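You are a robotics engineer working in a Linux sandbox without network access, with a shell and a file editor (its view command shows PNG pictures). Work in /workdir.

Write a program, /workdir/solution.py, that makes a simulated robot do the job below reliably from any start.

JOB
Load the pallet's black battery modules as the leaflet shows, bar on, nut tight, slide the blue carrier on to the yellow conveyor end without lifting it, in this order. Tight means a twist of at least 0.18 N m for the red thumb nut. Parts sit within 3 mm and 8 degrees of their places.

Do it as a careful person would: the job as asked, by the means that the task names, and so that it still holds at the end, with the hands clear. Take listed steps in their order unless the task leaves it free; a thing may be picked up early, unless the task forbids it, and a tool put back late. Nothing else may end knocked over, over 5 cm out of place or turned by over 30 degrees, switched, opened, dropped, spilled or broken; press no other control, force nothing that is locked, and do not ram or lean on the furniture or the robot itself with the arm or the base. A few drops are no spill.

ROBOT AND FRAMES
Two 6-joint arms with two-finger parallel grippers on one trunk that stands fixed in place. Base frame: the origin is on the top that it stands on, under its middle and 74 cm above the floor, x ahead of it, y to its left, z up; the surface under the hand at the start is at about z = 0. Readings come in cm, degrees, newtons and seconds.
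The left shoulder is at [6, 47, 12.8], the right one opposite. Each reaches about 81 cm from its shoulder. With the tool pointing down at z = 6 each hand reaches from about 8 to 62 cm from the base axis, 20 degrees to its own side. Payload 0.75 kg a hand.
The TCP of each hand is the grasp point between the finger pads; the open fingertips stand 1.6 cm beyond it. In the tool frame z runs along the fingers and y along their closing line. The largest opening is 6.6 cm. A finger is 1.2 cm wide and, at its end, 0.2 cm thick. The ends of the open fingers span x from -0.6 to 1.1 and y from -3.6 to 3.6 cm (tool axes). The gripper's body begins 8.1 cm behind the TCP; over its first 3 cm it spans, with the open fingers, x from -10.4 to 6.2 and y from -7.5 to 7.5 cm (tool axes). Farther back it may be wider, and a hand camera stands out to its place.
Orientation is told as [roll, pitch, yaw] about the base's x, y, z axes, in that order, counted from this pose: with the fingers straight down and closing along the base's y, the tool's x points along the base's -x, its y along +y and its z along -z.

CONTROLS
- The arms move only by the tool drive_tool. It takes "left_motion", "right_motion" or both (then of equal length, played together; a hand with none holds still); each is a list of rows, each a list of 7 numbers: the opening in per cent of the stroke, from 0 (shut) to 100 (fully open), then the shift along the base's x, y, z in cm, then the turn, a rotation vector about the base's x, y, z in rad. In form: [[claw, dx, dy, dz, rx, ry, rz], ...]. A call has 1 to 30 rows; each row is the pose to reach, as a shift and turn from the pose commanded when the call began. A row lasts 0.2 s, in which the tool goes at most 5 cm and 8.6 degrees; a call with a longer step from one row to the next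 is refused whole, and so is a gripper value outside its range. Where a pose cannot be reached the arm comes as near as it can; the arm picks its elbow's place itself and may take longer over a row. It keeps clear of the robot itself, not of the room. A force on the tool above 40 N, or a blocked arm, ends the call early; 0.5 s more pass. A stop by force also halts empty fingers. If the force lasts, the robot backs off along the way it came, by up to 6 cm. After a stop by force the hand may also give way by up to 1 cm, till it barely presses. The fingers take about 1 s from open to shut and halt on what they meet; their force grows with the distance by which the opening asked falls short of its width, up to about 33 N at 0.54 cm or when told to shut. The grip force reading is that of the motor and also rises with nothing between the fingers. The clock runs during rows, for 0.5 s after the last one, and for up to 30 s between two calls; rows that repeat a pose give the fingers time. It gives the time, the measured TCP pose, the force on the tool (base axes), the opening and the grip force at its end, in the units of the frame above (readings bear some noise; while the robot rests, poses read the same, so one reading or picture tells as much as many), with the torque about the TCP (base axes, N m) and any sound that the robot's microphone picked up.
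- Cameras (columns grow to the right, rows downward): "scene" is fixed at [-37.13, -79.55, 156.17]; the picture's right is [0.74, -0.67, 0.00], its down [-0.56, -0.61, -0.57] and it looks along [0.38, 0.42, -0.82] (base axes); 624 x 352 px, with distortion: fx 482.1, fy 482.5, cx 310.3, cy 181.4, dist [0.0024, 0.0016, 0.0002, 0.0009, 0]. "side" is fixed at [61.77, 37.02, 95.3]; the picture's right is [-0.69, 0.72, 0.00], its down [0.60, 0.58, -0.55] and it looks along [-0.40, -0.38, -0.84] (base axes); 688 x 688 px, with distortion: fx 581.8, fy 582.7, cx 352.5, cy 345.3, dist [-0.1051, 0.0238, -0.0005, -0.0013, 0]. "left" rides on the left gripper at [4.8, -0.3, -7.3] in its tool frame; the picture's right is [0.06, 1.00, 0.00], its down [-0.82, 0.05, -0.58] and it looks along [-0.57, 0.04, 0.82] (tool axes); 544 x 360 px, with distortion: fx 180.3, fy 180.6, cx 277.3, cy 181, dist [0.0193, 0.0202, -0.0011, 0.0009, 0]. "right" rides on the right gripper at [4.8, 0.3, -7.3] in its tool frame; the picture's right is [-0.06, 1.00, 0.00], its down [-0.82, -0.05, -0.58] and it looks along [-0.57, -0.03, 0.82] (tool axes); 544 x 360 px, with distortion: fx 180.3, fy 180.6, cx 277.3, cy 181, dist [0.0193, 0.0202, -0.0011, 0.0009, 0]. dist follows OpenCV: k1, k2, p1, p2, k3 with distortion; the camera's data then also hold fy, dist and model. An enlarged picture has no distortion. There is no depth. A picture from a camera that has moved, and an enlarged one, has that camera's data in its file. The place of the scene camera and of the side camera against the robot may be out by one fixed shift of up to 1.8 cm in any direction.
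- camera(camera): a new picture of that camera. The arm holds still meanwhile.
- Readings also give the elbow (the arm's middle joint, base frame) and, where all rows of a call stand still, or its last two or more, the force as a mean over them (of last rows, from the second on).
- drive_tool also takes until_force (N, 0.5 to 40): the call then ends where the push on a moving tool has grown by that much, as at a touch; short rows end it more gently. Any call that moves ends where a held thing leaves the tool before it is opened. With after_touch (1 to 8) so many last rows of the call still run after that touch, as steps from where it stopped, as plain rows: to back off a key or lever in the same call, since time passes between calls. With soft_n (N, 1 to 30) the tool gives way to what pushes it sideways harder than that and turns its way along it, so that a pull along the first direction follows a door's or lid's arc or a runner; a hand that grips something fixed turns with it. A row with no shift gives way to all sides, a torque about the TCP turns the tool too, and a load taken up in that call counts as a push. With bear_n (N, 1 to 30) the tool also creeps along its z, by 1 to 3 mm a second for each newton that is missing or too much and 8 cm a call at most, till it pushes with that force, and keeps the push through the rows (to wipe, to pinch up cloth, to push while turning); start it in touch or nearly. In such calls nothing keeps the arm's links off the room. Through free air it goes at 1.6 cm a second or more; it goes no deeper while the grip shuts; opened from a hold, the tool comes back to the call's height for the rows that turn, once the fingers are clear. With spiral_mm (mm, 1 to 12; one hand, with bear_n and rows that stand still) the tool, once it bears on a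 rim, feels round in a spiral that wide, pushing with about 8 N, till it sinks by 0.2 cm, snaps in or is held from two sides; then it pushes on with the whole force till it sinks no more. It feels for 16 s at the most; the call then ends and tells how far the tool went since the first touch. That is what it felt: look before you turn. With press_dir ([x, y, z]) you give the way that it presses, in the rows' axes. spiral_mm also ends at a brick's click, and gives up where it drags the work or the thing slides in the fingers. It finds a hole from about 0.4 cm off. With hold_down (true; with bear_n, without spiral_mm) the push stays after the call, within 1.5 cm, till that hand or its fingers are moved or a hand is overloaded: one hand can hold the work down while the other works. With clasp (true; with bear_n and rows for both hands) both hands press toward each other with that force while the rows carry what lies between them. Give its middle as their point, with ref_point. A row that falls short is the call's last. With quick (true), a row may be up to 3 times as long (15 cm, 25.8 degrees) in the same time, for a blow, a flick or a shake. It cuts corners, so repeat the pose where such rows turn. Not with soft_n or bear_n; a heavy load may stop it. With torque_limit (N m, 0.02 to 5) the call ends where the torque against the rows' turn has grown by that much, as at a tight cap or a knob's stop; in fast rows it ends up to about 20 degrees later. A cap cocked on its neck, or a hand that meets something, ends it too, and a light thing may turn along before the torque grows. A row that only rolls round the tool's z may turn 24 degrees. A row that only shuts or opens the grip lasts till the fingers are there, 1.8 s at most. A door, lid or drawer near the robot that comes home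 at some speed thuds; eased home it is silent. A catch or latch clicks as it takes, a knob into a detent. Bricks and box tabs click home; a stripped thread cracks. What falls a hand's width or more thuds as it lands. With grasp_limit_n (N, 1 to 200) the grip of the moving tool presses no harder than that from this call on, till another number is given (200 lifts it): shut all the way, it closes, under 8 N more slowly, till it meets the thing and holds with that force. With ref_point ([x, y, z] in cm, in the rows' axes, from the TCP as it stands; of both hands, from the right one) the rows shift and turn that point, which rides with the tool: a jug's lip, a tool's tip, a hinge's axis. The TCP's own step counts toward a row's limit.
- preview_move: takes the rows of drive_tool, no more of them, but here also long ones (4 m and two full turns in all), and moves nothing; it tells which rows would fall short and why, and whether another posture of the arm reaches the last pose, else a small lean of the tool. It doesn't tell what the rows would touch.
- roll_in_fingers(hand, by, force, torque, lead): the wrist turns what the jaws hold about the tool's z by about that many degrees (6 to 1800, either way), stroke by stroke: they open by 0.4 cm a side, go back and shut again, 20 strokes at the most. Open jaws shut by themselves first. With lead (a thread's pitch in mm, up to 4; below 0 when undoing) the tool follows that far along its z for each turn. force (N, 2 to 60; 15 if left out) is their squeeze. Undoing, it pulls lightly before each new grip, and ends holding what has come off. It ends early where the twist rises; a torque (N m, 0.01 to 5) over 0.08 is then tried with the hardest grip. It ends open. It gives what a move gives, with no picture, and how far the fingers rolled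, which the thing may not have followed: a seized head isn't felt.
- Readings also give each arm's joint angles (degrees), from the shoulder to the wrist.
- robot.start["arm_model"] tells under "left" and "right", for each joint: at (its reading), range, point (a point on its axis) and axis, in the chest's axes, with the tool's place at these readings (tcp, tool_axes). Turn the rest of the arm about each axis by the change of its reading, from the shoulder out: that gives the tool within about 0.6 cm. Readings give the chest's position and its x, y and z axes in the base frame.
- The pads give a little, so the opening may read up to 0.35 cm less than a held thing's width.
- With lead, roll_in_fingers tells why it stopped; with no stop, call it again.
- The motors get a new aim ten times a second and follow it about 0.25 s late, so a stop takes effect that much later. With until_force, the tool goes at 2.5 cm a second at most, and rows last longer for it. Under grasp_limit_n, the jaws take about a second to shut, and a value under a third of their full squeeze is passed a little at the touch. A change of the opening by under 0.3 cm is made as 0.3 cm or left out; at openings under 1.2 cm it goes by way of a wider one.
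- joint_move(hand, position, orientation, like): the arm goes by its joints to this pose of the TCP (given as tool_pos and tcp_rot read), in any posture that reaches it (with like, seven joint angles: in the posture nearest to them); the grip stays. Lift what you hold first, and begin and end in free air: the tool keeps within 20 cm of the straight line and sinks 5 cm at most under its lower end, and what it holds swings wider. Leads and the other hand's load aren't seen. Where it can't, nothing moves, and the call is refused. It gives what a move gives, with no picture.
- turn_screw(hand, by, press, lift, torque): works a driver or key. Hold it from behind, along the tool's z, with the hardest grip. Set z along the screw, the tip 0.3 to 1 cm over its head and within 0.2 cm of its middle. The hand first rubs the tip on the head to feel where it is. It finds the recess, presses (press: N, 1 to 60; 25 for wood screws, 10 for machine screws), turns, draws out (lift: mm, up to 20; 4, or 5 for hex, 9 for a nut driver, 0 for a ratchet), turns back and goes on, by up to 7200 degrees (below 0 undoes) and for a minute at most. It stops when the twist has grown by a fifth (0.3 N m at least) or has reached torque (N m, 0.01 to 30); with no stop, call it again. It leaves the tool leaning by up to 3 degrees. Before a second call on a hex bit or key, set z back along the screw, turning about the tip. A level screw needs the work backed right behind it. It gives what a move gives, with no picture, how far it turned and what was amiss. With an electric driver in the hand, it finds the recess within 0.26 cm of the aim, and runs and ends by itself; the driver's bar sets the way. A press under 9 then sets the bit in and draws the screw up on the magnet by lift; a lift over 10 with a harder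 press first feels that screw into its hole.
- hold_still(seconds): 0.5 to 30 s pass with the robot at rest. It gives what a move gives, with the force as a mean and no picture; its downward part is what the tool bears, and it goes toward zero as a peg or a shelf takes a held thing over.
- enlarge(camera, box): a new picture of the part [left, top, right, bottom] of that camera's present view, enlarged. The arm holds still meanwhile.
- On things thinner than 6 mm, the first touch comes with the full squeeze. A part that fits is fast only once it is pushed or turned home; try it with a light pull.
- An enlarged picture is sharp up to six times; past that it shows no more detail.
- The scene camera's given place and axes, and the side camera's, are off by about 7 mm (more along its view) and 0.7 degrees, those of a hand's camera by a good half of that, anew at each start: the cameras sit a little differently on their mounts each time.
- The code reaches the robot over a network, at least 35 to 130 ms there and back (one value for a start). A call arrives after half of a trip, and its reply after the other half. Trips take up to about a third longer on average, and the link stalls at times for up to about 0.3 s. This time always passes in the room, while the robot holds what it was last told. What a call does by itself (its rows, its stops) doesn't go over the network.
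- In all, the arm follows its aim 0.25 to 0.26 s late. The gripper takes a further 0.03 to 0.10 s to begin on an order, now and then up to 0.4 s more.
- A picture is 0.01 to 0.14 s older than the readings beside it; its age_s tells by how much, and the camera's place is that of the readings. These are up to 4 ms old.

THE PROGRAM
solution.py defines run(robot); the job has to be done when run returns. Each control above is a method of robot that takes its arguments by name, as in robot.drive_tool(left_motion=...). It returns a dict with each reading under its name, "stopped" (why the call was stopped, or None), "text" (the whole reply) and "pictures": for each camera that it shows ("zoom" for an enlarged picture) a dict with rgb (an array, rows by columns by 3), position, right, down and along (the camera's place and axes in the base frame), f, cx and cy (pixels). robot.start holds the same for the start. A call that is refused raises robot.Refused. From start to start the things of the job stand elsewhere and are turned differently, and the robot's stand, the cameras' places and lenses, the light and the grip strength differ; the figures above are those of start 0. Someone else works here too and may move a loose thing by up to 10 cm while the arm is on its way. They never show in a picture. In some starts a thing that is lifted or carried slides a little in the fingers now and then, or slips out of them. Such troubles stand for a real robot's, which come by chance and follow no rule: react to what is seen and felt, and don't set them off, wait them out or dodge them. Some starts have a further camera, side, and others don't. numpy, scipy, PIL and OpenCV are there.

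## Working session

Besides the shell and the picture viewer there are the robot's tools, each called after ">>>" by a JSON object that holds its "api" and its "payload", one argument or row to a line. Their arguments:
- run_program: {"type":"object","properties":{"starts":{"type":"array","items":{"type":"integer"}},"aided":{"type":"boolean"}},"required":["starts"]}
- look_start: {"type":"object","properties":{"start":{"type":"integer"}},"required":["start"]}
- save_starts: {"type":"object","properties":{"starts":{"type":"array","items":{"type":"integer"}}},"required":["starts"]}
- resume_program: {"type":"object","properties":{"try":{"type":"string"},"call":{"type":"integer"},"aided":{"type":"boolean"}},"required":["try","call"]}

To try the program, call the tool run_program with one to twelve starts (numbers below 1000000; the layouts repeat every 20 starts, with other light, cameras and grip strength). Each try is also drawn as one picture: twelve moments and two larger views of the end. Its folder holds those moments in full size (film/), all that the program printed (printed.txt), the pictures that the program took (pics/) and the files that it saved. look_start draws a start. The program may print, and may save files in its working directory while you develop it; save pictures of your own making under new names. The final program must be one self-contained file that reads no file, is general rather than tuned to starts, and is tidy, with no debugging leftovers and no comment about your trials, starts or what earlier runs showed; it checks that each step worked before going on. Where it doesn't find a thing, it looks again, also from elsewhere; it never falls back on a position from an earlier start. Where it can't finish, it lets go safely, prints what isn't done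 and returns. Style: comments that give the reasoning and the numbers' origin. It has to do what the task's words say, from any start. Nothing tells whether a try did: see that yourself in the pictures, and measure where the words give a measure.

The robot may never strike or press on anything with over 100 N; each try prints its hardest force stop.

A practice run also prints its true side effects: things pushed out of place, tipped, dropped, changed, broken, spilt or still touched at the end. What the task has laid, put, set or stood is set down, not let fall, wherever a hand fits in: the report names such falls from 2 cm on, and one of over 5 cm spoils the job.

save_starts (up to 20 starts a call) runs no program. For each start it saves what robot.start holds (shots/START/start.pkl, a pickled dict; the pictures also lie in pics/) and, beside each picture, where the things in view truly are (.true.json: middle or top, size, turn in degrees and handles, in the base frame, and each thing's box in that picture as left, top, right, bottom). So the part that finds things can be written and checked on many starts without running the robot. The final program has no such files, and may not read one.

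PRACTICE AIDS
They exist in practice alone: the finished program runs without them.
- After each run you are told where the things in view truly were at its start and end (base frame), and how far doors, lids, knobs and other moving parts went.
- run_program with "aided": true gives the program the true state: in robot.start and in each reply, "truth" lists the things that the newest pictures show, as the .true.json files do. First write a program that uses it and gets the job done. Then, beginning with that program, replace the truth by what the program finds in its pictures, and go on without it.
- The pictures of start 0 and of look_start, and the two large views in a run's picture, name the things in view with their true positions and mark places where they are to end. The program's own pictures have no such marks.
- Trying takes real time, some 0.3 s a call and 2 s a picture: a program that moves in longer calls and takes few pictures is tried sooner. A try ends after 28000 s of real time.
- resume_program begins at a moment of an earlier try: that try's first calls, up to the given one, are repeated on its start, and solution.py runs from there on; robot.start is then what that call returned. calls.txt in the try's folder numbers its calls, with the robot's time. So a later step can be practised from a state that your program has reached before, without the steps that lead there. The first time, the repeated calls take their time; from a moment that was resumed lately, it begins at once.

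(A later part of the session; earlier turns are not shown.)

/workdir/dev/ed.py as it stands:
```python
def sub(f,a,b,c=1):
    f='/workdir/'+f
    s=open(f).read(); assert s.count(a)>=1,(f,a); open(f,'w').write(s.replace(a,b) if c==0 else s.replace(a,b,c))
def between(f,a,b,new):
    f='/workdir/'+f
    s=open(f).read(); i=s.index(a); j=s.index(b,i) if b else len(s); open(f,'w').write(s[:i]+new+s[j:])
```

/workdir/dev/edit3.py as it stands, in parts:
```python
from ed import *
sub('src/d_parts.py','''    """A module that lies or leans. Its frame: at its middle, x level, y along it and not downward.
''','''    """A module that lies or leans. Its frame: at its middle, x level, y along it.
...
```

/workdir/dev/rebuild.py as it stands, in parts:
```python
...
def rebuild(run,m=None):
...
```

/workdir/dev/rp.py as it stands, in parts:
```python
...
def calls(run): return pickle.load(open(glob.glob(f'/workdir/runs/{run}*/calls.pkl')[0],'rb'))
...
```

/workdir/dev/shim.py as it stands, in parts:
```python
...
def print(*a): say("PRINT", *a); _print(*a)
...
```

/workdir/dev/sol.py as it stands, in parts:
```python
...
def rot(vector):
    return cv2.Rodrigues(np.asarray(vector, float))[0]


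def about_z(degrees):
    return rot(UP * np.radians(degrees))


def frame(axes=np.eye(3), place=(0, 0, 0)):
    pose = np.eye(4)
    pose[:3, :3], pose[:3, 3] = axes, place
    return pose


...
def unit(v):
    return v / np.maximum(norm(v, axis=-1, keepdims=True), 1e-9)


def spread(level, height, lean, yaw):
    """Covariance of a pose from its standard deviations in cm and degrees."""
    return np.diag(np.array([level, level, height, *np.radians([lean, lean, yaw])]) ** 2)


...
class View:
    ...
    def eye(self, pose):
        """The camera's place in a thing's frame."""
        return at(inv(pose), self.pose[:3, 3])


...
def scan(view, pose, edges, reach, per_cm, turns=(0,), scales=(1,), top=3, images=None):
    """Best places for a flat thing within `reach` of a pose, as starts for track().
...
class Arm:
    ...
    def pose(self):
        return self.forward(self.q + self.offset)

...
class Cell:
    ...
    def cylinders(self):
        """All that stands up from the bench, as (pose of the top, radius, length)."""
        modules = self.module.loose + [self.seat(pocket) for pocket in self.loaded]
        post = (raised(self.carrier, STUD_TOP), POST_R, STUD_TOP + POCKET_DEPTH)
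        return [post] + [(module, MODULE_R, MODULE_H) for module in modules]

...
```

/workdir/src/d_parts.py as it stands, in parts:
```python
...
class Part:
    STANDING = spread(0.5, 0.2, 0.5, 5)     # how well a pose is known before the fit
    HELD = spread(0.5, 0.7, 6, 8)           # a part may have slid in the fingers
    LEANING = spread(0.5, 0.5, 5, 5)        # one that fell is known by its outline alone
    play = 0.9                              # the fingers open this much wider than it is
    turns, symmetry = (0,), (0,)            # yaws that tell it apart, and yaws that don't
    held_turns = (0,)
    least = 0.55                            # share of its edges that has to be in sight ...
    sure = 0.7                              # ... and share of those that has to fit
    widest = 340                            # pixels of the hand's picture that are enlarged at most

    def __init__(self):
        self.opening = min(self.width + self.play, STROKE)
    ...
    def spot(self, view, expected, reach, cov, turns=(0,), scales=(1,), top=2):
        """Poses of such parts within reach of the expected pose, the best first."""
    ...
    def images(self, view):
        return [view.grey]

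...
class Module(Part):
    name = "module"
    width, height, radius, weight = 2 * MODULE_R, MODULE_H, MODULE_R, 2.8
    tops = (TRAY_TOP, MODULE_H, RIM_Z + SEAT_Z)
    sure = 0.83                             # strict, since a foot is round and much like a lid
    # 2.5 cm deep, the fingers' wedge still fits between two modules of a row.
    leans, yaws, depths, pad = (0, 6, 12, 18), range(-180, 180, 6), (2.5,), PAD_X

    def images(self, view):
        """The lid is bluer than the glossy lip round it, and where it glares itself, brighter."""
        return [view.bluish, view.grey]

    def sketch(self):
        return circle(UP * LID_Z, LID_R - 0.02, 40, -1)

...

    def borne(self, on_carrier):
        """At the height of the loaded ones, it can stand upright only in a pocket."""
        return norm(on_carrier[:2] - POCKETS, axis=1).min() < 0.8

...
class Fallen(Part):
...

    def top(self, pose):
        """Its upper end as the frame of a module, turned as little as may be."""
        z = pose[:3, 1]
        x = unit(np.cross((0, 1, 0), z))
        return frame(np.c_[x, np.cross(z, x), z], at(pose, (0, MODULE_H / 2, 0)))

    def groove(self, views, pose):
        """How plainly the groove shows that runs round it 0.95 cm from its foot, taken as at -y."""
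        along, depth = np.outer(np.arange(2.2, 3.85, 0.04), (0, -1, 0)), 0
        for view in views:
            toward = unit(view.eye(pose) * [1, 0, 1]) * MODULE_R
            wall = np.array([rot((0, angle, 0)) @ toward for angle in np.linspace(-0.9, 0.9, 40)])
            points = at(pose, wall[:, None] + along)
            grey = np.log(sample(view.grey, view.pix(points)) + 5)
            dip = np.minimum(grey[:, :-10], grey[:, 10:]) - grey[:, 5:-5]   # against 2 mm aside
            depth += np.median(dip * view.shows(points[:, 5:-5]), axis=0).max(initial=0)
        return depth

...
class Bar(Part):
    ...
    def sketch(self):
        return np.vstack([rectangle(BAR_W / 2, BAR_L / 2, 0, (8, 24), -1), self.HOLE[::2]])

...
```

```bash
cd /workdir && python3 - <<'EOF'
import sys; sys.path.insert(0,'dev')
from ed import *
f='src/d_parts.py'
between(f,"    def top(self, pose):","    def groove(self, views, pose):","")
sub(f,'''    LEANING = spread(0.5, 0.5, 5, 5)        # one that fell is known by its outline alone
''','')
sub(f,'''    sure = 0.83                             # strict, since a foot is round and much like a lid
''','''    sure = 0.83                             # strict, since a foot is round and much like a lid
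    LEANING = spread(0.5, 0.8, 7, 5)        # with one edge in a pocket it leans by up to 20 degrees
''')
sub(f,'''    def borne(self, on_carrier):
        """At the height''','''    def spot_leaning(self, view, place, reach):
        """Lids near a place that may be tilted, and up to a rim's height above the usual ones."""
        tilts = [np.eye(3)] + [rot(0.3 * about_z(turn)[0]) for turn in range(0, 360, 60)]
        starts = [start for top in self.tops
                  for start in scan(view, frame(place=(*place[:2, 3], top + 0.7)), self.sketch(),
                                    reach, 12, top=8, images=self.images(view))]
        return [(start, [start @ frame(axes) for axes in tilts]) for start in starts]

    def borne(self, on_carrier):
        """At the height''')
EOF
./build.sh; head -3 runs/040_start200/calls.txt; wc -l runs/040_start200/calls.txt; ls runs/040_start200/pics | head -12
cat > dev/lean1.py <<'EOF'
from rebuild import *
import time,rp
from numpy.linalg import norm
m,job,PICS,look,start=rebuild('037_start200')
job.loaded=list(range(6)); job.module.loose=[m.frame(m.about_z(-19),(40.2,34.3,12.6))]
_,C=rp.calls('040_start200')
for c in (4,6,8,10,15,18,20,22,24,26): PICS[1000+c]=C[c-1][2]['pictures']['zoom']
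part=job.module
tilts=[np.eye(3)]+[m.rot(0.3*m.about_z(t)[0]) for t in range(0,360,60)]
for c in (199,201,203,205,208,211,1018,1020,1022,1024,1026):
    v=look(job.left if c in(208,1015) else job.right,call=c); t0=time.time(); eye=v.pose[:3,3]; out=[]
    known=[k[0] for k in job.cylinders()[1:]]
    for top in (9,13,15):
        st=m.scan(v,m.frame(place=(23.5,-7,top)),part.sketch(),10,12,top=8,images=part.images(v))
        st=[s for s in st if all(norm(np.cross(m.unit(s[:3,3]-eye),k[:3,3]-eye))>2.3 for k in known)][:2]
        for i,s in enumerate(st):
            for j,ax in enumerate(tilts):
                for p in part.spot(v,s@m.frame(ax),.5,part.LEANING,top=1)[:1]: out.append(f'{top}/{i}/{j} {p[:3,3].round(1)} {p[:2,2].round(2)}')
    print(c,'%.1fs'%(time.time()-t0),len(out),' | '.join(out[:7]))
EOF
cd dev; OMP_NUM_THREADS=1 python3 lean1.py
```

```text
1 1.0 s drive_tool
2 1.9 s joint_move
3 4.5 s drive_tool
588 runs/040_start200/calls.txt
239_zoom.json
239_zoom.png
241_zoom.json
241_zoom.png
243_zoom.json
243_zoom.png
245_zoom.json
245_zoom.png
251_zoom.json
251_zoom.png
254_zoom.json
254_zoom.png
Calibrated on 10 pictures, with a misfit of 0.7 sigma.
199 0.8s 4 13/1/0 [24.9 -9.2 14.2] [ 0.15 -0.29] | 13/1/1 [24.9 -9.2 14.3] [ 0.16 -0.29] | 13/1/6 [24.9 -9.2 14.3] [ 0.16 -0.3 ] | 15/1/6 [24.9 -9.2 14.3] [ 0.16 -0.3 ]
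201 0.7s 2 13/1/1 [25.  -9.2 14.1] [ 0.16 -0.3 ] | 13/1/6 [25.  -9.2 14. ] [ 0.16 -0.3 ]
203 0.6s 0 
205 0.7s 3 13/0/1 [24.9 -9.1 14.2] [ 0.16 -0.32] | 15/0/2 [24.5 -9.5 14.8] [-0.12 -0.27] | 15/0/6 [24.9 -9.1 14.2] [ 0.16 -0.31]
208 0.7s 0 
211 0.8s 4 13/1/0 [24.9 -9.1 14. ] [ 0.14 -0.29] | 13/1/1 [24.9 -9.1 14.2] [ 0.15 -0.3 ] | 13/1/6 [24.9 -9.1 14.2] [ 0.15 -0.3 ] | 15/1/6 [24.9 -9.1 14.2] [ 0.15 -0.3 ]
1018 0.8s 4 13/1/0 [24.9 -9.2 14.1] [ 0.14 -0.29] | 13/1/1 [24.9 -9.2 14.2] [ 0.15 -0.3 ] | 13/1/6 [24.9 -9.2 14.2] [ 0.15 -0.29] | 15/1/6 [24.9 -9.2 14.3] [ 0.16 -0.29]
1020 0.7s 0 
1022 0.8s 5 13/0/1 [25.  -9.2 14. ] [ 0.14 -0.31] | 13/0/6 [25.  -9.2 14.1] [ 0.14 -0.31] | 15/0/0 [24.4 -9.2 14.9] [ 0.07 -0.21] | 15/0/1 [24.4 -9.3 14.8] [ 0.03 -0.32] | 15/0/6 [24.3 -9.3 15.4] [ 0.19 -0.25]
1024 0.9s 6 13/1/0 [24.9 -9.  13.9] [ 0.12 -0.31] | 13/1/1 [24.9 -9.1 14.1] [ 0.14 -0.32] | 13/1/6 [24.9 -9.1 14.1] [ 0.14 -0.32] | 15/0/1 [24.5 -9.4 14.9] [-0.03 -0.26] | 15/0/2 [24.5 -9.3 14.5] [-0.15 -0.25] | 15/0/6 [24.9 -9.1 14.2] [ 0.15 -0.31]
1026 0.9s 6 13/0/1 [24.7 -9.2 14.1] [ 0.17 -0.3 ] | 13/0/6 [24.7 -9.2 14.1] [ 0.18 -0.3 ] | 15/0/0 [24.7 -9.2 14.2] [ 0.15 -0.29] | 15/0/1 [24.7 -9.2 14.2] [ 0.15 -0.3 ] | 15/0/2 [24.7 -9.3 14.3] [ 0.1  -0.28] | 15/0/6 [24.7 -9.2 14.1] [ 0.17 -0.28]
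```

```bash
cd /workdir && ls -la src dev && wc -l src/*.py && cat build.sh
```

```text
dev:
total 371604
drwxr-xr-x  2 agent agent      4096 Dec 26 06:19 .
drwxr-xr-x 15 agent agent      4096 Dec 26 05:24 ..
-rw-r--r--  1 agent agent      2141 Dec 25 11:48 an_j.py
-rw-r--r--  1 agent agent      1811 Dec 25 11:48 an_j2.py
-rw-r--r--  1 agent agent      3968 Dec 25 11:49 ba.py
-rw-r--r--  1 agent agent      2198 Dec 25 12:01 cal1.py
-rw-r--r--  1 agent agent      2435 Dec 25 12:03 cal2.py
-rw-r--r--  1 agent agent    300518 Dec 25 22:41 calx.pkl
-rw-r--r--  1 agent agent      1169 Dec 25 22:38 calx.py
-rw-r--r--  1 agent agent      1012 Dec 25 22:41 caly.py
-rw-r--r--  1 agent agent       919 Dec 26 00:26 close_show.py
-rw-r--r--  1 agent agent      1293 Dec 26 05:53 cov.py
-rw-r--r--  1 agent agent      1569 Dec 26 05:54 cov2.py
-rw-r--r--  1 agent agent      1185 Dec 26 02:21 cs10.py
-rw-r--r--  1 agent agent       621 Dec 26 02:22 cs11.py
-rw-r--r--  1 agent agent       493 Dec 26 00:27 cs2.py
-rw-r--r--  1 agent agent       749 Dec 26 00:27 cs3.py
-rw-r--r--  1 agent agent      2676 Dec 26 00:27 cs4.py
-rw-r--r--  1 agent agent      1554 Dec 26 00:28 cs5.py
-rw-r--r--  1 agent agent      1206 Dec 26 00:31 cs6.py
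-rw-r--r--  1 agent agent       528 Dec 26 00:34 cs7.py
-rw-r--r--  1 agent agent       811 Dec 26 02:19 cs8.py
-rw-r--r--  1 agent agent      2100 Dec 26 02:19 cs9.py
-rw-r--r--  1 agent agent      1081 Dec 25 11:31 e1.py
-rw-r--r--  1 agent agent      1216 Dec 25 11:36 e2.py
-rw-r--r--  1 agent agent      2048 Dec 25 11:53 e3.py
-rw-r--r--  1 agent agent       302 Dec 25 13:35 ed.py
-rw-r--r--  1 agent agent     14358 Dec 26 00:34 edit1.py
-rw-r--r--  1 agent agent      1298 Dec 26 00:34 edit2.py
-rw-r--r--  1 agent agent      8996 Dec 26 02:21 edit3.py
-rw-r--r--  1 agent agent       778 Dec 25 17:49 evf.py
-rw-r--r--  1 agent agent      1505 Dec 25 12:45 evlid.py
-rw-r--r--  1 agent agent     62058 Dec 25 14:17 evn.pkl
-rw-r--r--  1 agent agent      1223 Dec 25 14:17 evn.py
-rw-r--r--  1 agent agent      1487 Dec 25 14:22 evn2.py
-rw-r--r--  1 agent agent      1441 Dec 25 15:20 evs.py
-rw-r--r--  1 agent agent       639 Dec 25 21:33 exp.py
-rw-r--r--  1 agent agent      3435 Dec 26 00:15 exp_drop.py
-rw-r--r--  1 agent agent      1478 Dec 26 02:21 exp_slip.py
-rw-r--r--  1 agent agent       143 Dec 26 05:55 exp_t.py
-rw-r--r--  1 agent agent       688 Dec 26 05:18 exp_tip.py
-rw-r--r--  1 agent agent  38047406 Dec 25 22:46 fing.pkl
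-rw-r--r--  1 agent agent       904 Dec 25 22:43 fingx.py
-rw-r--r--  1 agent agent      1085 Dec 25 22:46 fingy.py
-rw-r--r--  1 agent agent  98165627 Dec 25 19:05 fv.pkl
-rw-r--r--  1 agent agent      1470 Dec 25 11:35 geo.py
-rw-r--r--  1 agent agent      1433 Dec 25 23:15 lab1.py
-rw-r--r--  1 agent agent       891 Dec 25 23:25 lab2.py
-rw-r--r--  1 agent agent      2211 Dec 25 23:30 lab3.py
-rw-r--r--  1 agent agent       503 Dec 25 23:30 lab4.py
-rw-r--r--  1 agent agent      1579 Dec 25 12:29 lagdata.py
-rw-r--r--  1 agent agent      1128 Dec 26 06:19 lean1.py
-rw-r--r--  1 agent agent      2794 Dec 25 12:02 meas1.py
-rw-r--r--  1 agent agent      2506 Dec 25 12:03 meas2.py
-rw-r--r--  1 agent agent      1272 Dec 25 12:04 meas3.py
-rw-r--r--  1 agent agent      1939 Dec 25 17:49 mkresume.py
-rw-r--r--  1 agent agent      3427 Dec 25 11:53 mv.py
-rw-r--r--  1 agent agent 218510787 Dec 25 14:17 notes.pkl
-rw-r--r--  1 agent agent       830 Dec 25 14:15 notes.py
-rw-r--r--  1 agent agent      1258 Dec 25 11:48 plot.py
-rw-r--r--  1 agent agent       800 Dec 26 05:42 pm.py
-rw-r--r--  1 agent agent       697 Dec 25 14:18 q1.py
-rw-r--r--  1 agent agent       336 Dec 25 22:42 q10.py
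-rw-r--r--  1 agent agent       605 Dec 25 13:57 q2.py
-rw-r--r--  1 agent agent       798 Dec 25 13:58 q3.py
-rw-r--r--  1 agent agent       724 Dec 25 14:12 q4.py
-rw-r--r--  1 agent agent       797 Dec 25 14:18 q5.py
-rw-r--r--  1 agent agent       355 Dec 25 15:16 q6.py
-rw-r--r--  1 agent agent       174 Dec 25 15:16 q7.py
-rw-r--r--  1 agent agent       627 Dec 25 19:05 q8.py
-rw-r--r--  1 agent agent       594 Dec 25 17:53 q9.py
-rw-r--r--  1 agent agent       866 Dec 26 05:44 r200.py
-rw-r--r--  1 agent agent       938 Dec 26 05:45 r200b.py
-rw-r--r--  1 agent agent       639 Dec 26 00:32 reachmap.py
-rw-r--r--  1 agent agent      3048 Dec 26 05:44 rebuild.py
-rw-r--r--  1 agent agent      2176 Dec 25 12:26 rp.py
-rw-r--r--  1 agent agent       636 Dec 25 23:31 same.py
-rw-r--r--  1 agent agent      5379 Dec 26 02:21 shim.py
-rw-r--r--  1 agent agent     94825 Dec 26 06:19 sol.py
-rw-r--r--  1 agent agent       575 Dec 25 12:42 spots.py
-rw-r--r--  1 agent agent      3948 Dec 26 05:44 state.py
-rw-r--r--  1 agent agent      3912 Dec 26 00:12 stray.py
-rw-r--r--  1 agent agent  24954304 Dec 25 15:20 studs.pkl
-rw-r--r--  1 agent agent       645 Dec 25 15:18 studs.py
-rw-r--r--  1 agent agent      2794 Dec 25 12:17 t1.py
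-rw-r--r--  1 agent agent      1929 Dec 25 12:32 t2.py
-rw-r--r--  1 agent agent      4929 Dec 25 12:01 trk.py
-rw-r--r--  1 agent agent      2308 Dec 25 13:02 x1.py
-rw-r--r--  1 agent agent      1712 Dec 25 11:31 xlib.py

src:
total 112
drwxr-xr-x  2 agent agent  4096 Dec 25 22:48 .
drwxr-xr-x 15 agent agent  4096 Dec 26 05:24 ..
-rw-r--r--  1 agent agent  5368 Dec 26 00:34 a_base.py
-rw-r--r--  1 agent agent 13363 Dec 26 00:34 b_vision.py
-rw-r--r--  1 agent agent 16360 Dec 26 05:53 c_arm.py
-rw-r--r--  1 agent agent 15885 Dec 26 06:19 d_parts.py
-rw-r--r--  1 agent agent 12125 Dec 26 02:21 e_cell.py
-rw-r--r--  1 agent agent 18766 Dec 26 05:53 f_handler.py
-rw-r--r--  1 agent agent 12958 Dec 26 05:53 g_job.py
  135 src/a_base.py
  275 src/b_vision.py
  315 src/c_arm.py
  291 src/d_parts.py
  218 src/e_cell.py
  368 src/f_handler.py
  259 src/g_job.py
 1861 total
#!/bin/bash
# build.sh [shim]  -> solution.py
cd /workdir
cat src/[a-z]_*.py > dev/sol.py
if [ -n "$1" ]; then cat dev/sol.py "$@" > solution.py; else cp dev/sol.py solution.py; fi
python3 -m py_compile solution.py
```

```bash
cd /workdir && cat src/a_base.py src/b_vision.py
```

```text
"""Load the battery modules into the carrier, clamp them and send the carrier down the conveyor.

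The fits are far tighter (0.5 to 0.8 mm a side) than the arms' readings are true (1 cm, 3
degrees). So each arm first calibrates itself on the carrier's pocket rims, and every grasp and
every insertion is aimed with an enlarged picture of the hand's camera, taken just before it.
Lengths are in cm, poses are 4 x 4 matrices in the base frame unless another frame is named.
"""
from functools import cached_property, partial
from itertools import chain, product

import cv2
import numpy as np
from numpy.linalg import inv, norm
from scipy.optimize import least_squares
from scipy.spatial.transform import Rotation

# ---------------------------------------------------------------------------------------------
# The parts' own measures, triangulated from enlarged pictures. Where they stand is never assumed.

# Carrier frame: on the post's axis, level with the pocket rims, y along the conveyor.
RIM_Z = 7.05                        # height of the rims over the bench
RIM_IN, RIM_OUT = 2.563, 2.8        # radii of a rim's flat top; inside it lies a 2 mm lead-in
POCKET_DEPTH = 1.57
# The leaflet's order: the far row (step 2), then the near row (step 3).
POCKETS = [(x, y) for x in (4.0, -4.0) for y in (-9.9, -3.3, 3.3, 9.9)]
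PLATE = (7.5, 13.5)                 # half width and half length
STUD_TOP = 9.44
STUD_R, STUD_FLAT = 0.4, 0.3        # radii of the M8 stud and of its flat end (45 degree chamfer)
POST_R = 0.85                       # round the corners of the 1.2 cm square post
RAIL_X, RAIL_Z = 8.0, 5.6           # the middle of the conveyor's rails, and their height
STOP_T = 1.45                       # from the yellow stop's back to a carrier that touches it
STOP_Z = 6.8                        # the stop's height
# Module frame: middle of its top, the lid's line along y, the label toward -x. The leaflet shows
# all lines along the bar, so a loaded module has the carrier's axes.
MODULE_R, MODULE_H = 2.3, 8.6
LID_R, LID_Z = 1.745, -0.2          # the lid lies sunk ...
LIP_R, LIP_Z = 1.84, -0.02          # ... inside this lip
SEAT_Z = MODULE_H - POCKET_DEPTH    # top of a seated module, in the carrier frame
TRAY_RIM = 6.0                      # height of the rim of the pallet's tray
TRAY_TOP = 12.6                     # top of a module that stands in the pallet's tray
# Bar frame: middle of its top face, y along it. Nut frame: middle of its top face.
BAR_W, BAR_L, BAR_T, BAR_HOLE = 5.0, 24.4, 1.0, 1.3
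NUT_R, NUT_H, BRASS_R, BORE_R = 1.5, 1.4, 0.727, 0.426
NUT_FREE = 0.65                     # so far the nut slips over the stud before its thread begins
CLAMPED_Z = SEAT_Z + BAR_T + NUT_H  # top of the tight nut, in the carrier frame
REST_Z = 5.0                        # the rest that holds the bar and the nut ready

# The gripper, in the tool frame.
STROKE = 6.6
TIP_X, TIP_Z = (-0.19, 0.8), 1.5    # the two corners of a fingertip, as the hand's camera sees them
PAD_X = 0.3                         # the middle of a pad
SQUEEZE = 0.9                       # asked this far under a thing's width, the grip is hardest
MAST_R = 5.0                        # the foot of the robot's own mast, at the origin
UP = np.array([0.0, 0.0, 1.0])
DOWN = np.diag([-1.0, 1.0, -1.0])   # the tool's axes with the fingers straight down


class Trouble(Exception):
    """The job can't go on."""


class Mishap(Exception):
    """A step went wrong: see how things stand, and try again."""


# ---------------------------------------------------------------------------------------------
# Poses

def rot(vector):
    return cv2.Rodrigues(np.asarray(vector, float))[0]


def about_z(degrees):
    return rot(UP * np.radians(degrees))


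def frame(axes=np.eye(3), place=(0, 0, 0)):
    pose = np.eye(4)
    pose[:3, :3], pose[:3, 3] = axes, place
    return pose


def at(pose, points):
    return np.asarray(points, float) @ pose[:3, :3].T + pose[:3, 3]


def gap(a, b):
    """Shift and rotation vector that lead from pose a to pose b."""
    turn = Rotation.from_matrix(b[:3, :3] @ a[:3, :3].T).as_rotvec()
    return np.concatenate([b[:3, 3] - a[:3, 3], turn])


def shifted(pose, step):
    return frame(rot(step[3:]) @ pose[:3, :3], pose[:3, 3] + step[:3])


def raised(pose, height):
    return frame(pose[:3, :3], pose[:3, 3] + UP * height)


def heading(pose):
    """Turn about the vertical in degrees, taken from y, which a lean of the tool leaves level."""
    return np.degrees(np.arctan2(-pose[0, 1], pose[1, 1]))


def levelled(pose):
    return frame(about_z(heading(pose)), pose[:3, 3])


def tilt(pose):
    return np.degrees(np.arccos(np.clip(abs(pose[2, 2]), 0, 1)))


def apart(a, b):
    """Level distance between two poses."""
    return norm(a[:2, 3] - b[:2, 3])


def tool_axes(yaw, lean=0.0):
    """Fingers down, turned by yaw, and leaning forward about their closing line for more reach."""
    return about_z(yaw) @ rot([0, -np.radians(lean), 0]) @ DOWN


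def unit(v):
    return v / np.maximum(norm(v, axis=-1, keepdims=True), 1e-9)


def spread(level, height, lean, yaw):
    """Covariance of a pose from its standard deviations in cm and degrees."""
    return np.diag(np.array([level, level, height, *np.radians([lean, lean, yaw])]) ** 2)


STILL = spread(0.01, 0.01, 0.01, 0.01)      # for a fit that only tests a pose


# ---------------------------------------------------------------------------------------------
# Vision. A thing is modelled by its edges: each row holds a point, the edge's direction there and
# the direction toward the brighter side. Edges hold under any exposure and colour cast.

def sample(image, pixels):
    pixels = np.asarray(pixels, np.float32)
    grid = pixels.reshape(-1, pixels.shape[-2], 2)
    values = cv2.remap(image, grid, None, cv2.INTER_LINEAR, borderMode=cv2.BORDER_REPLICATE)
    return values.reshape(pixels.shape[:-1] + image.shape[2:])


def told_pose(picture):
    axes = np.array([picture["right"], picture["down"], picture["along"]]).T
    return frame(Rotation.from_matrix(axes).as_matrix(), picture["position"])


class View:
    """A picture with its camera's pose; `free` is 1 where no finger or border is in the way."""

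    def __init__(self, picture, pose):
        self.pose = pose
        self.rgb = np.asarray(picture["rgb"], np.float32)
        self.grey = cv2.GaussianBlur(self.rgb.mean(axis=2), (0, 0), 0.7)
        self.bluish = cv2.GaussianBlur(5 * (self.rgb[..., 2] - self.rgb[..., 0]), (0, 0), 1.3)
        self.green = cv2.GaussianBlur(self.rgb[..., 1], (0, 0), 0.7)
        self.focus = np.array([picture["f"], picture.get("fy", picture["f"])])
        self.centre = np.array([picture["cx"], picture["cy"]])
        self.dist = np.array(picture.get("dist", np.zeros(5)), float)
        self.free = np.zeros(self.grey.shape, np.float32)
        self.free[4:-4, 4:-4] = 1

    @cached_property
    def black(self):
        """From 0 where the picture is bright or coloured to 1 where it is as black as a module."""
        rgb = cv2.GaussianBlur(self.rgb, (0, 0), 1)
        light = rgb.max(axis=2) + 1.5 * np.ptp(rgb, axis=2)
        # A module sends back a quarter of what the bench does, a shadow hardly under 0.8 of it.
        light = np.clip(light / np.percentile(light, 60), 0.25, 0.8)
        return (np.log(light / 0.8) / np.log(0.25 / 0.8)).astype(np.float32)

    def pix(self, points, pose=None):
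        local = at(inv(self.pose if pose is None else pose), points)
        depth = np.maximum(local[..., 2], 0.5)
        x, y = np.clip(local[..., 0] / depth, -4, 4), np.clip(local[..., 1] / depth, -4, 4)
        k1, k2, p1, p2, k3 = self.dist
        r2 = x * x + y * y
        gain = 1 + r2 * (k1 + r2 * (k2 + r2 * k3))
        bent = [x * gain + 2 * p1 * x * y + p2 * (r2 + 2 * x * x),
                y * gain + p1 * (r2 + 2 * y * y) + 2 * p2 * x * y]
        return np.stack(bent, axis=-1) * self.focus + self.centre

    def shows(self, points):
        return sample(self.free, self.pix(points)) > 0.99

    def cover(self, points):
        """Mark what lies behind the convex hull of these points as hidden."""
        hull = cv2.convexHull(np.rint(np.clip(self.pix(points), -3e4, 3e4)).astype(np.int32))
        cv2.fillConvexPoly(self.free, hull, 0)
        cv2.polylines(self.free, [hull], True, 0, 7)

    def flat(self, pose, reach, per_cm):
        """The pixels of a square of pose's xy plane, for a picture of it as from straight above."""
        steps = np.arange(-round(reach * per_cm), round(reach * per_cm) + 1) / per_cm
        grid = np.stack(np.broadcast_arrays(steps[None, :], steps[:, None], 0.0), axis=-1)
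        return self.pix(at(pose, grid))

    def eye(self, pose):
        """The camera's place in a thing's frame."""
        return at(inv(pose), self.pose[:3, 3])


def circle(centre, radius, count, brighter):
    """brighter is 1 where the outside is the brighter side, -1 where the inside is."""
    angle = (np.arange(count) + 0.5) * 2 * np.pi / count
    out = np.c_[np.cos(angle), np.sin(angle), np.zeros(count)]
    return np.c_[np.asarray(centre) + radius * out, np.cross(UP, out), out * brighter]


def line(a, b, count, brighter):
    a, b = np.asarray(a, float), np.asarray(b, float)
    part = (np.arange(count)[:, None] + 0.5) / count
    return np.c_[a + part * (b - a), np.tile([*unit(b - a), *brighter], (count, 1))]


def rectangle(half_x, half_y, z, counts, brighter):
    """counts: points on each side along x and on each side along y."""
    return np.vstack(
        [line((-half_x, s * half_y, z), (half_x, s * half_y, z), counts[0], (0, s * brighter, 0))
         for s in (-1, 1)]
        + [line((s * half_x, -half_y, z), (s * half_x, half_y, z), counts[1], (s * brighter, 0, 0))
           for s in (-1, 1)])


def unhidden(view, pose, edges, cylinders):
    """The edges that no cylinder (pose of its top, radius, length) hides from the camera."""
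    keep = np.ones(len(edges), bool)
    for top, radius, length in cylinders:
        start = at(inv(top) @ pose, edges[:, :3])
        ray = view.eye(top) - start
        rise = np.where(abs(ray[:, 2]) < 1e-6, 1e-6, ray[:, 2])
        ends = np.sort([(-length - 0.1 - start[:, 2]) / rise, (0.1 - start[:, 2]) / rise], axis=0)
        low, high = np.maximum(ends[0], 0), np.minimum(ends[1], 1)
        nearest = -(start[:, :2] * ray[:, :2]).sum(1) / ((ray[:, :2] ** 2).sum(1) + 1e-9)
        miss = norm(start[:, :2] + np.clip(nearest, low, high)[:, None] * ray[:, :2], axis=1)
        keep &= (low > high) | (miss > radius + 0.1)
    return edges[keep]


def seek(images, pixels, normals, width):
    """Offset (to a fraction of a pixel) and strength of the best step up along each normal."""
    steps = np.arange(-width - 1, width + 1.01, 0.5)
    along = normals[:, ::-1] * [1, -1]
    across = pixels[:, None] + steps[:, None] * normals[:, None]
    profile = np.array([sum(sample(image, across + k * along[:, None]) for k in (-1.2, 0, 1.2)) / 3
                        for image in images])
    slope, steps = (profile[..., 2:] - profile[..., :-2]).max(axis=0), steps[2:-2]
    inner = slope[:, 1:-1]
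    peak = (inner >= slope[:, 2:]) & (inner >= slope[:, :-2])
    best = np.argmax(np.sqrt(np.maximum(inner, 0)) * peak * np.exp(-0.5 * (steps / width) ** 2), 1)
    row = np.arange(len(slope))
    a, b, c = slope[row, best], slope[row, best + 1], slope[row, best + 2]
    return steps[best] + 0.25 * (a - c) / np.minimum(a - 2 * b + c, -1e-6), b * peak[row, best]


class Fit:
    """A fitted pose; `count` edge points, `share` of those in sight, lie on an edge."""

    def __init__(self, pose, share=0.0, count=0, weight=np.zeros((6, 6))):
        self.pose, self.share, self.count, self.weight = pose, share, count, weight


def track(view, expected, cov, edges, start=None, widths=(6, 4, 3, 2, 2, 1.5), images=None):
    """Pull a pose on to the picture's edges, in narrowing bands; cov keeps it near `expected`."""
    pose = expected if start is None else start
    prior = inv(cov)
    for width in widths:
        seen = edges[view.shows(at(pose, edges[:, :3]))] if len(edges) else edges
        if len(seen) < 8:
            return Fit(pose)
        points = seen[:, :3]
        pixels = view.pix(at(pose, points))
        normals = unit(view.pix(at(pose, points + 0.01 * seen[:, 3:6])) - pixels)[:, ::-1] * [1, -1]
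        bright = view.pix(at(pose, points + 0.01 * seen[:, 6:9])) - pixels
        normals *= np.sign((bright * normals).sum(1))[:, None]
        offset, strength = seek(images or [view.grey], pixels, normals, width)
        trust = np.clip((strength - 1.5) / 4, 0, 1)         # grain makes slopes of 1 to 2 levels
        jac = np.array([((view.pix(at(shifted(pose, step), points)) - pixels) * normals).sum(1)
                        for step in np.eye(6) * 1e-3]).T * 1e3
        step = np.zeros(6)
        for _ in range(4):
            miss = (offset - jac @ step) / (0.25 * width)
            weights = trust / (1 + miss ** 2) ** 2 / (0.5 * width) ** 2
            weight = jac.T @ (jac * weights[:, None])
            pull = jac.T @ (weights * offset) - prior @ gap(expected, pose)
            step = np.linalg.solve(weight + prior, pull)
        pose = shifted(pose, step)
    good = (trust > 0.3) & (abs(offset - jac @ step) < 0.6 * width)
    return Fit(pose, good.mean(), int(good.sum()), weight)


def scan(view, pose, edges, reach, per_cm, turns=(0,), scales=(1,), top=3, images=None):
    """Best places for a flat thing within `reach` of a pose, as starts for track().

    The picture is rectified to the thing's plane, and the edges' directions are matched at every
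    place in it. A scale other than 1 stands for a thing that is nearer to the camera or farther.
    """
    height = np.median(edges[:, 2])
    radius = norm(edges[:, :2], axis=1).max()
    rim = int(radius * max(scales) * per_cm) + 3
    half = int(reach * per_cm)
    pixels = view.flat(pose @ frame(place=UP * height), (rim + half) / per_cm, per_cm)
    flats = [cv2.GaussianBlur(sample(image, pixels), (0, 0), 0.7)
             for image in images or [view.grey]]
    free = sample(view.free, pixels)
    gx, gy = (np.array([cv2.Sobel(flat, -1, dx, 1 - dx) / 8 for flat in flats]) for dx in (1, 0))
    size = np.hypot(gx, gy) + 1.5
    answers = []
    for angle in np.arange(16) * np.pi / 8:
        cosine = ((gx * np.cos(angle) + gy * np.sin(angle)) / size).max(axis=0)
        agree = np.maximum(cosine, 0) ** 4 * free
        agree = cv2.dilate(agree.astype(np.float32), np.ones((3, 3), np.uint8))
        # An edge in plain sight that isn't there counts against a place; a hidden one doesn't.
        answers.append(cv2.GaussianBlur(agree - 0.15 * free, (0, 0), 0.8))
    found = []
    for turn in turns:
        sides = edges[:, 6:9] @ about_z(turn).T
        bins = np.rint(np.arctan2(sides[:, 1], sides[:, 0]) * 8 / np.pi).astype(int) % 16
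        for scale in scales:
            cells = np.rint(edges[:, :3] @ about_z(turn).T * scale * per_cm).astype(int) + rim
            score = sum(answers[b][y:y + 2 * half + 1, x:x + 2 * half + 1]
                        for (x, y, _), b in zip(cells, bins)) / len(edges)
            peaks = (score == cv2.dilate(score, np.ones((9, 9), np.uint8))) & (score > 0.02)
            found += [(score[y, x], (x - half) / per_cm, (y - half) / per_cm, turn, scale)
                      for y, x in zip(*np.nonzero(peaks))]
    places, starts = [], []
    for _, x, y, turn, scale in sorted(found, reverse=True):
        if all(np.hypot(x - a, y - b) > min(0.8, radius / 2) for a, b in places):
            start = pose @ frame(about_z(turn), (x, y, 0))
            start[:3, 3] += (at(start, UP * height) - view.pose[:3, 3]) * (1 / scale - 1)
            places.append((x, y))
            starts.append(start)
            if len(starts) == top:
                break
    return starts


def best_of(fits):
    """Missed edges count against a fit: a row of pockets also fits one pocket further on."""
    return max(fits, key=lambda fit: fit.count * (2 - 1 / max(fit.share, 0.5)),
               default=Fit(np.eye(4)))


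def blobs(view, middle, reach, test):
    """Patches of a colour on a level plane, the largest first, as (area, outline points)."""
    per_cm = 4
    pixels = view.flat(frame(place=middle), reach, per_cm)
    mask = test(*np.moveaxis(sample(view.rgb, pixels), -1, 0)) & (sample(view.free, pixels) > 0.99)
    mask = cv2.morphologyEx(mask.astype(np.uint8), cv2.MORPH_OPEN, np.ones((3, 3), np.uint8))
    outlines = cv2.findContours(mask, cv2.RETR_EXTERNAL, cv2.CHAIN_APPROX_NONE)[0]
    patches = [(cv2.contourArea(o) / per_cm ** 2, o[:, 0] / per_cm - reach + np.asarray(middle)[:2])
               for o in outlines]
    return sorted(patches, key=lambda patch: -patch[0])


def long_axis_pose(outline, height):
    """Pose of the smallest rectangle round an outline, its long side along y."""
    (x, y), (a, b), angle = cv2.minAreaRect(outline.astype(np.float32))
    yaw = (angle + (90 if a > b else 0) + 90) % 180 - 90
    return frame(about_z(yaw), (x, y, height))


def is_blue(r, g, b):
    return (b > 1.45 * r) & (b > 1.25 * g) & (b > 35)


def is_red(r, g, b):
    return (r > 1.7 * g) & (r > 1.5 * b) & (r > 60)


def is_yellow(r, g, b):
    return (r > 1.35 * b) & (g > 1.35 * b) & (g > 0.75 * r) & (g > 60)


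def is_brown(r, g, b):
    return (r > 1.12 * g) & (r > 1.35 * b) & (g > b) & (r > 35)


def pallet_edge(view, near):
    """Pillars (x, y, radius, top) along the outline of the pallet and its tray, where they show."""
    pillars = []
    for area, outline in blobs(view, (*near[:2, 3], TRAY_RIM), 16, lambda r, g, b: r > 1.25 * b):
        hull = cv2.convexHull(outline.astype(np.float32))[:, 0] if area > 10 else np.zeros((0, 2))
        for a, b in zip(hull, np.roll(hull, 1, axis=0)):
            count = int(2 * norm(b - a)) + 1
            pillars += [(x, y, 0.2, TRAY_RIM) for x, y in np.linspace(a, b, count)]
    return pillars


def rim_edges(count):
    return np.vstack([circle((x, y, 0), radius, count, brighter) for x, y in POCKETS
                      for radius, brighter in ((RIM_IN, 1), (RIM_OUT, -1))])


def finger_edges(width):
    """Outline of both fingertips, which are darker than nearly anything behind them."""
    edges = []
    for side in (-1, 1):
        back, front = (np.array([x, side * width / 2, TIP_Z]) for x in TIP_X)
        outer = front + (0, side * 0.25, 0)
        edges += [line(back, front, 10, (0, -side, 0)),
                  line(back, back + 2 * np.array([-0.355, side * 0.1, -1]), 16, (0, -side, 0)),
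                  line(outer, outer + 1.2 * np.array([0.215, side * 0.41, -1]), 16, (1, 0, 0.5))]
    return np.vstack(edges)
```

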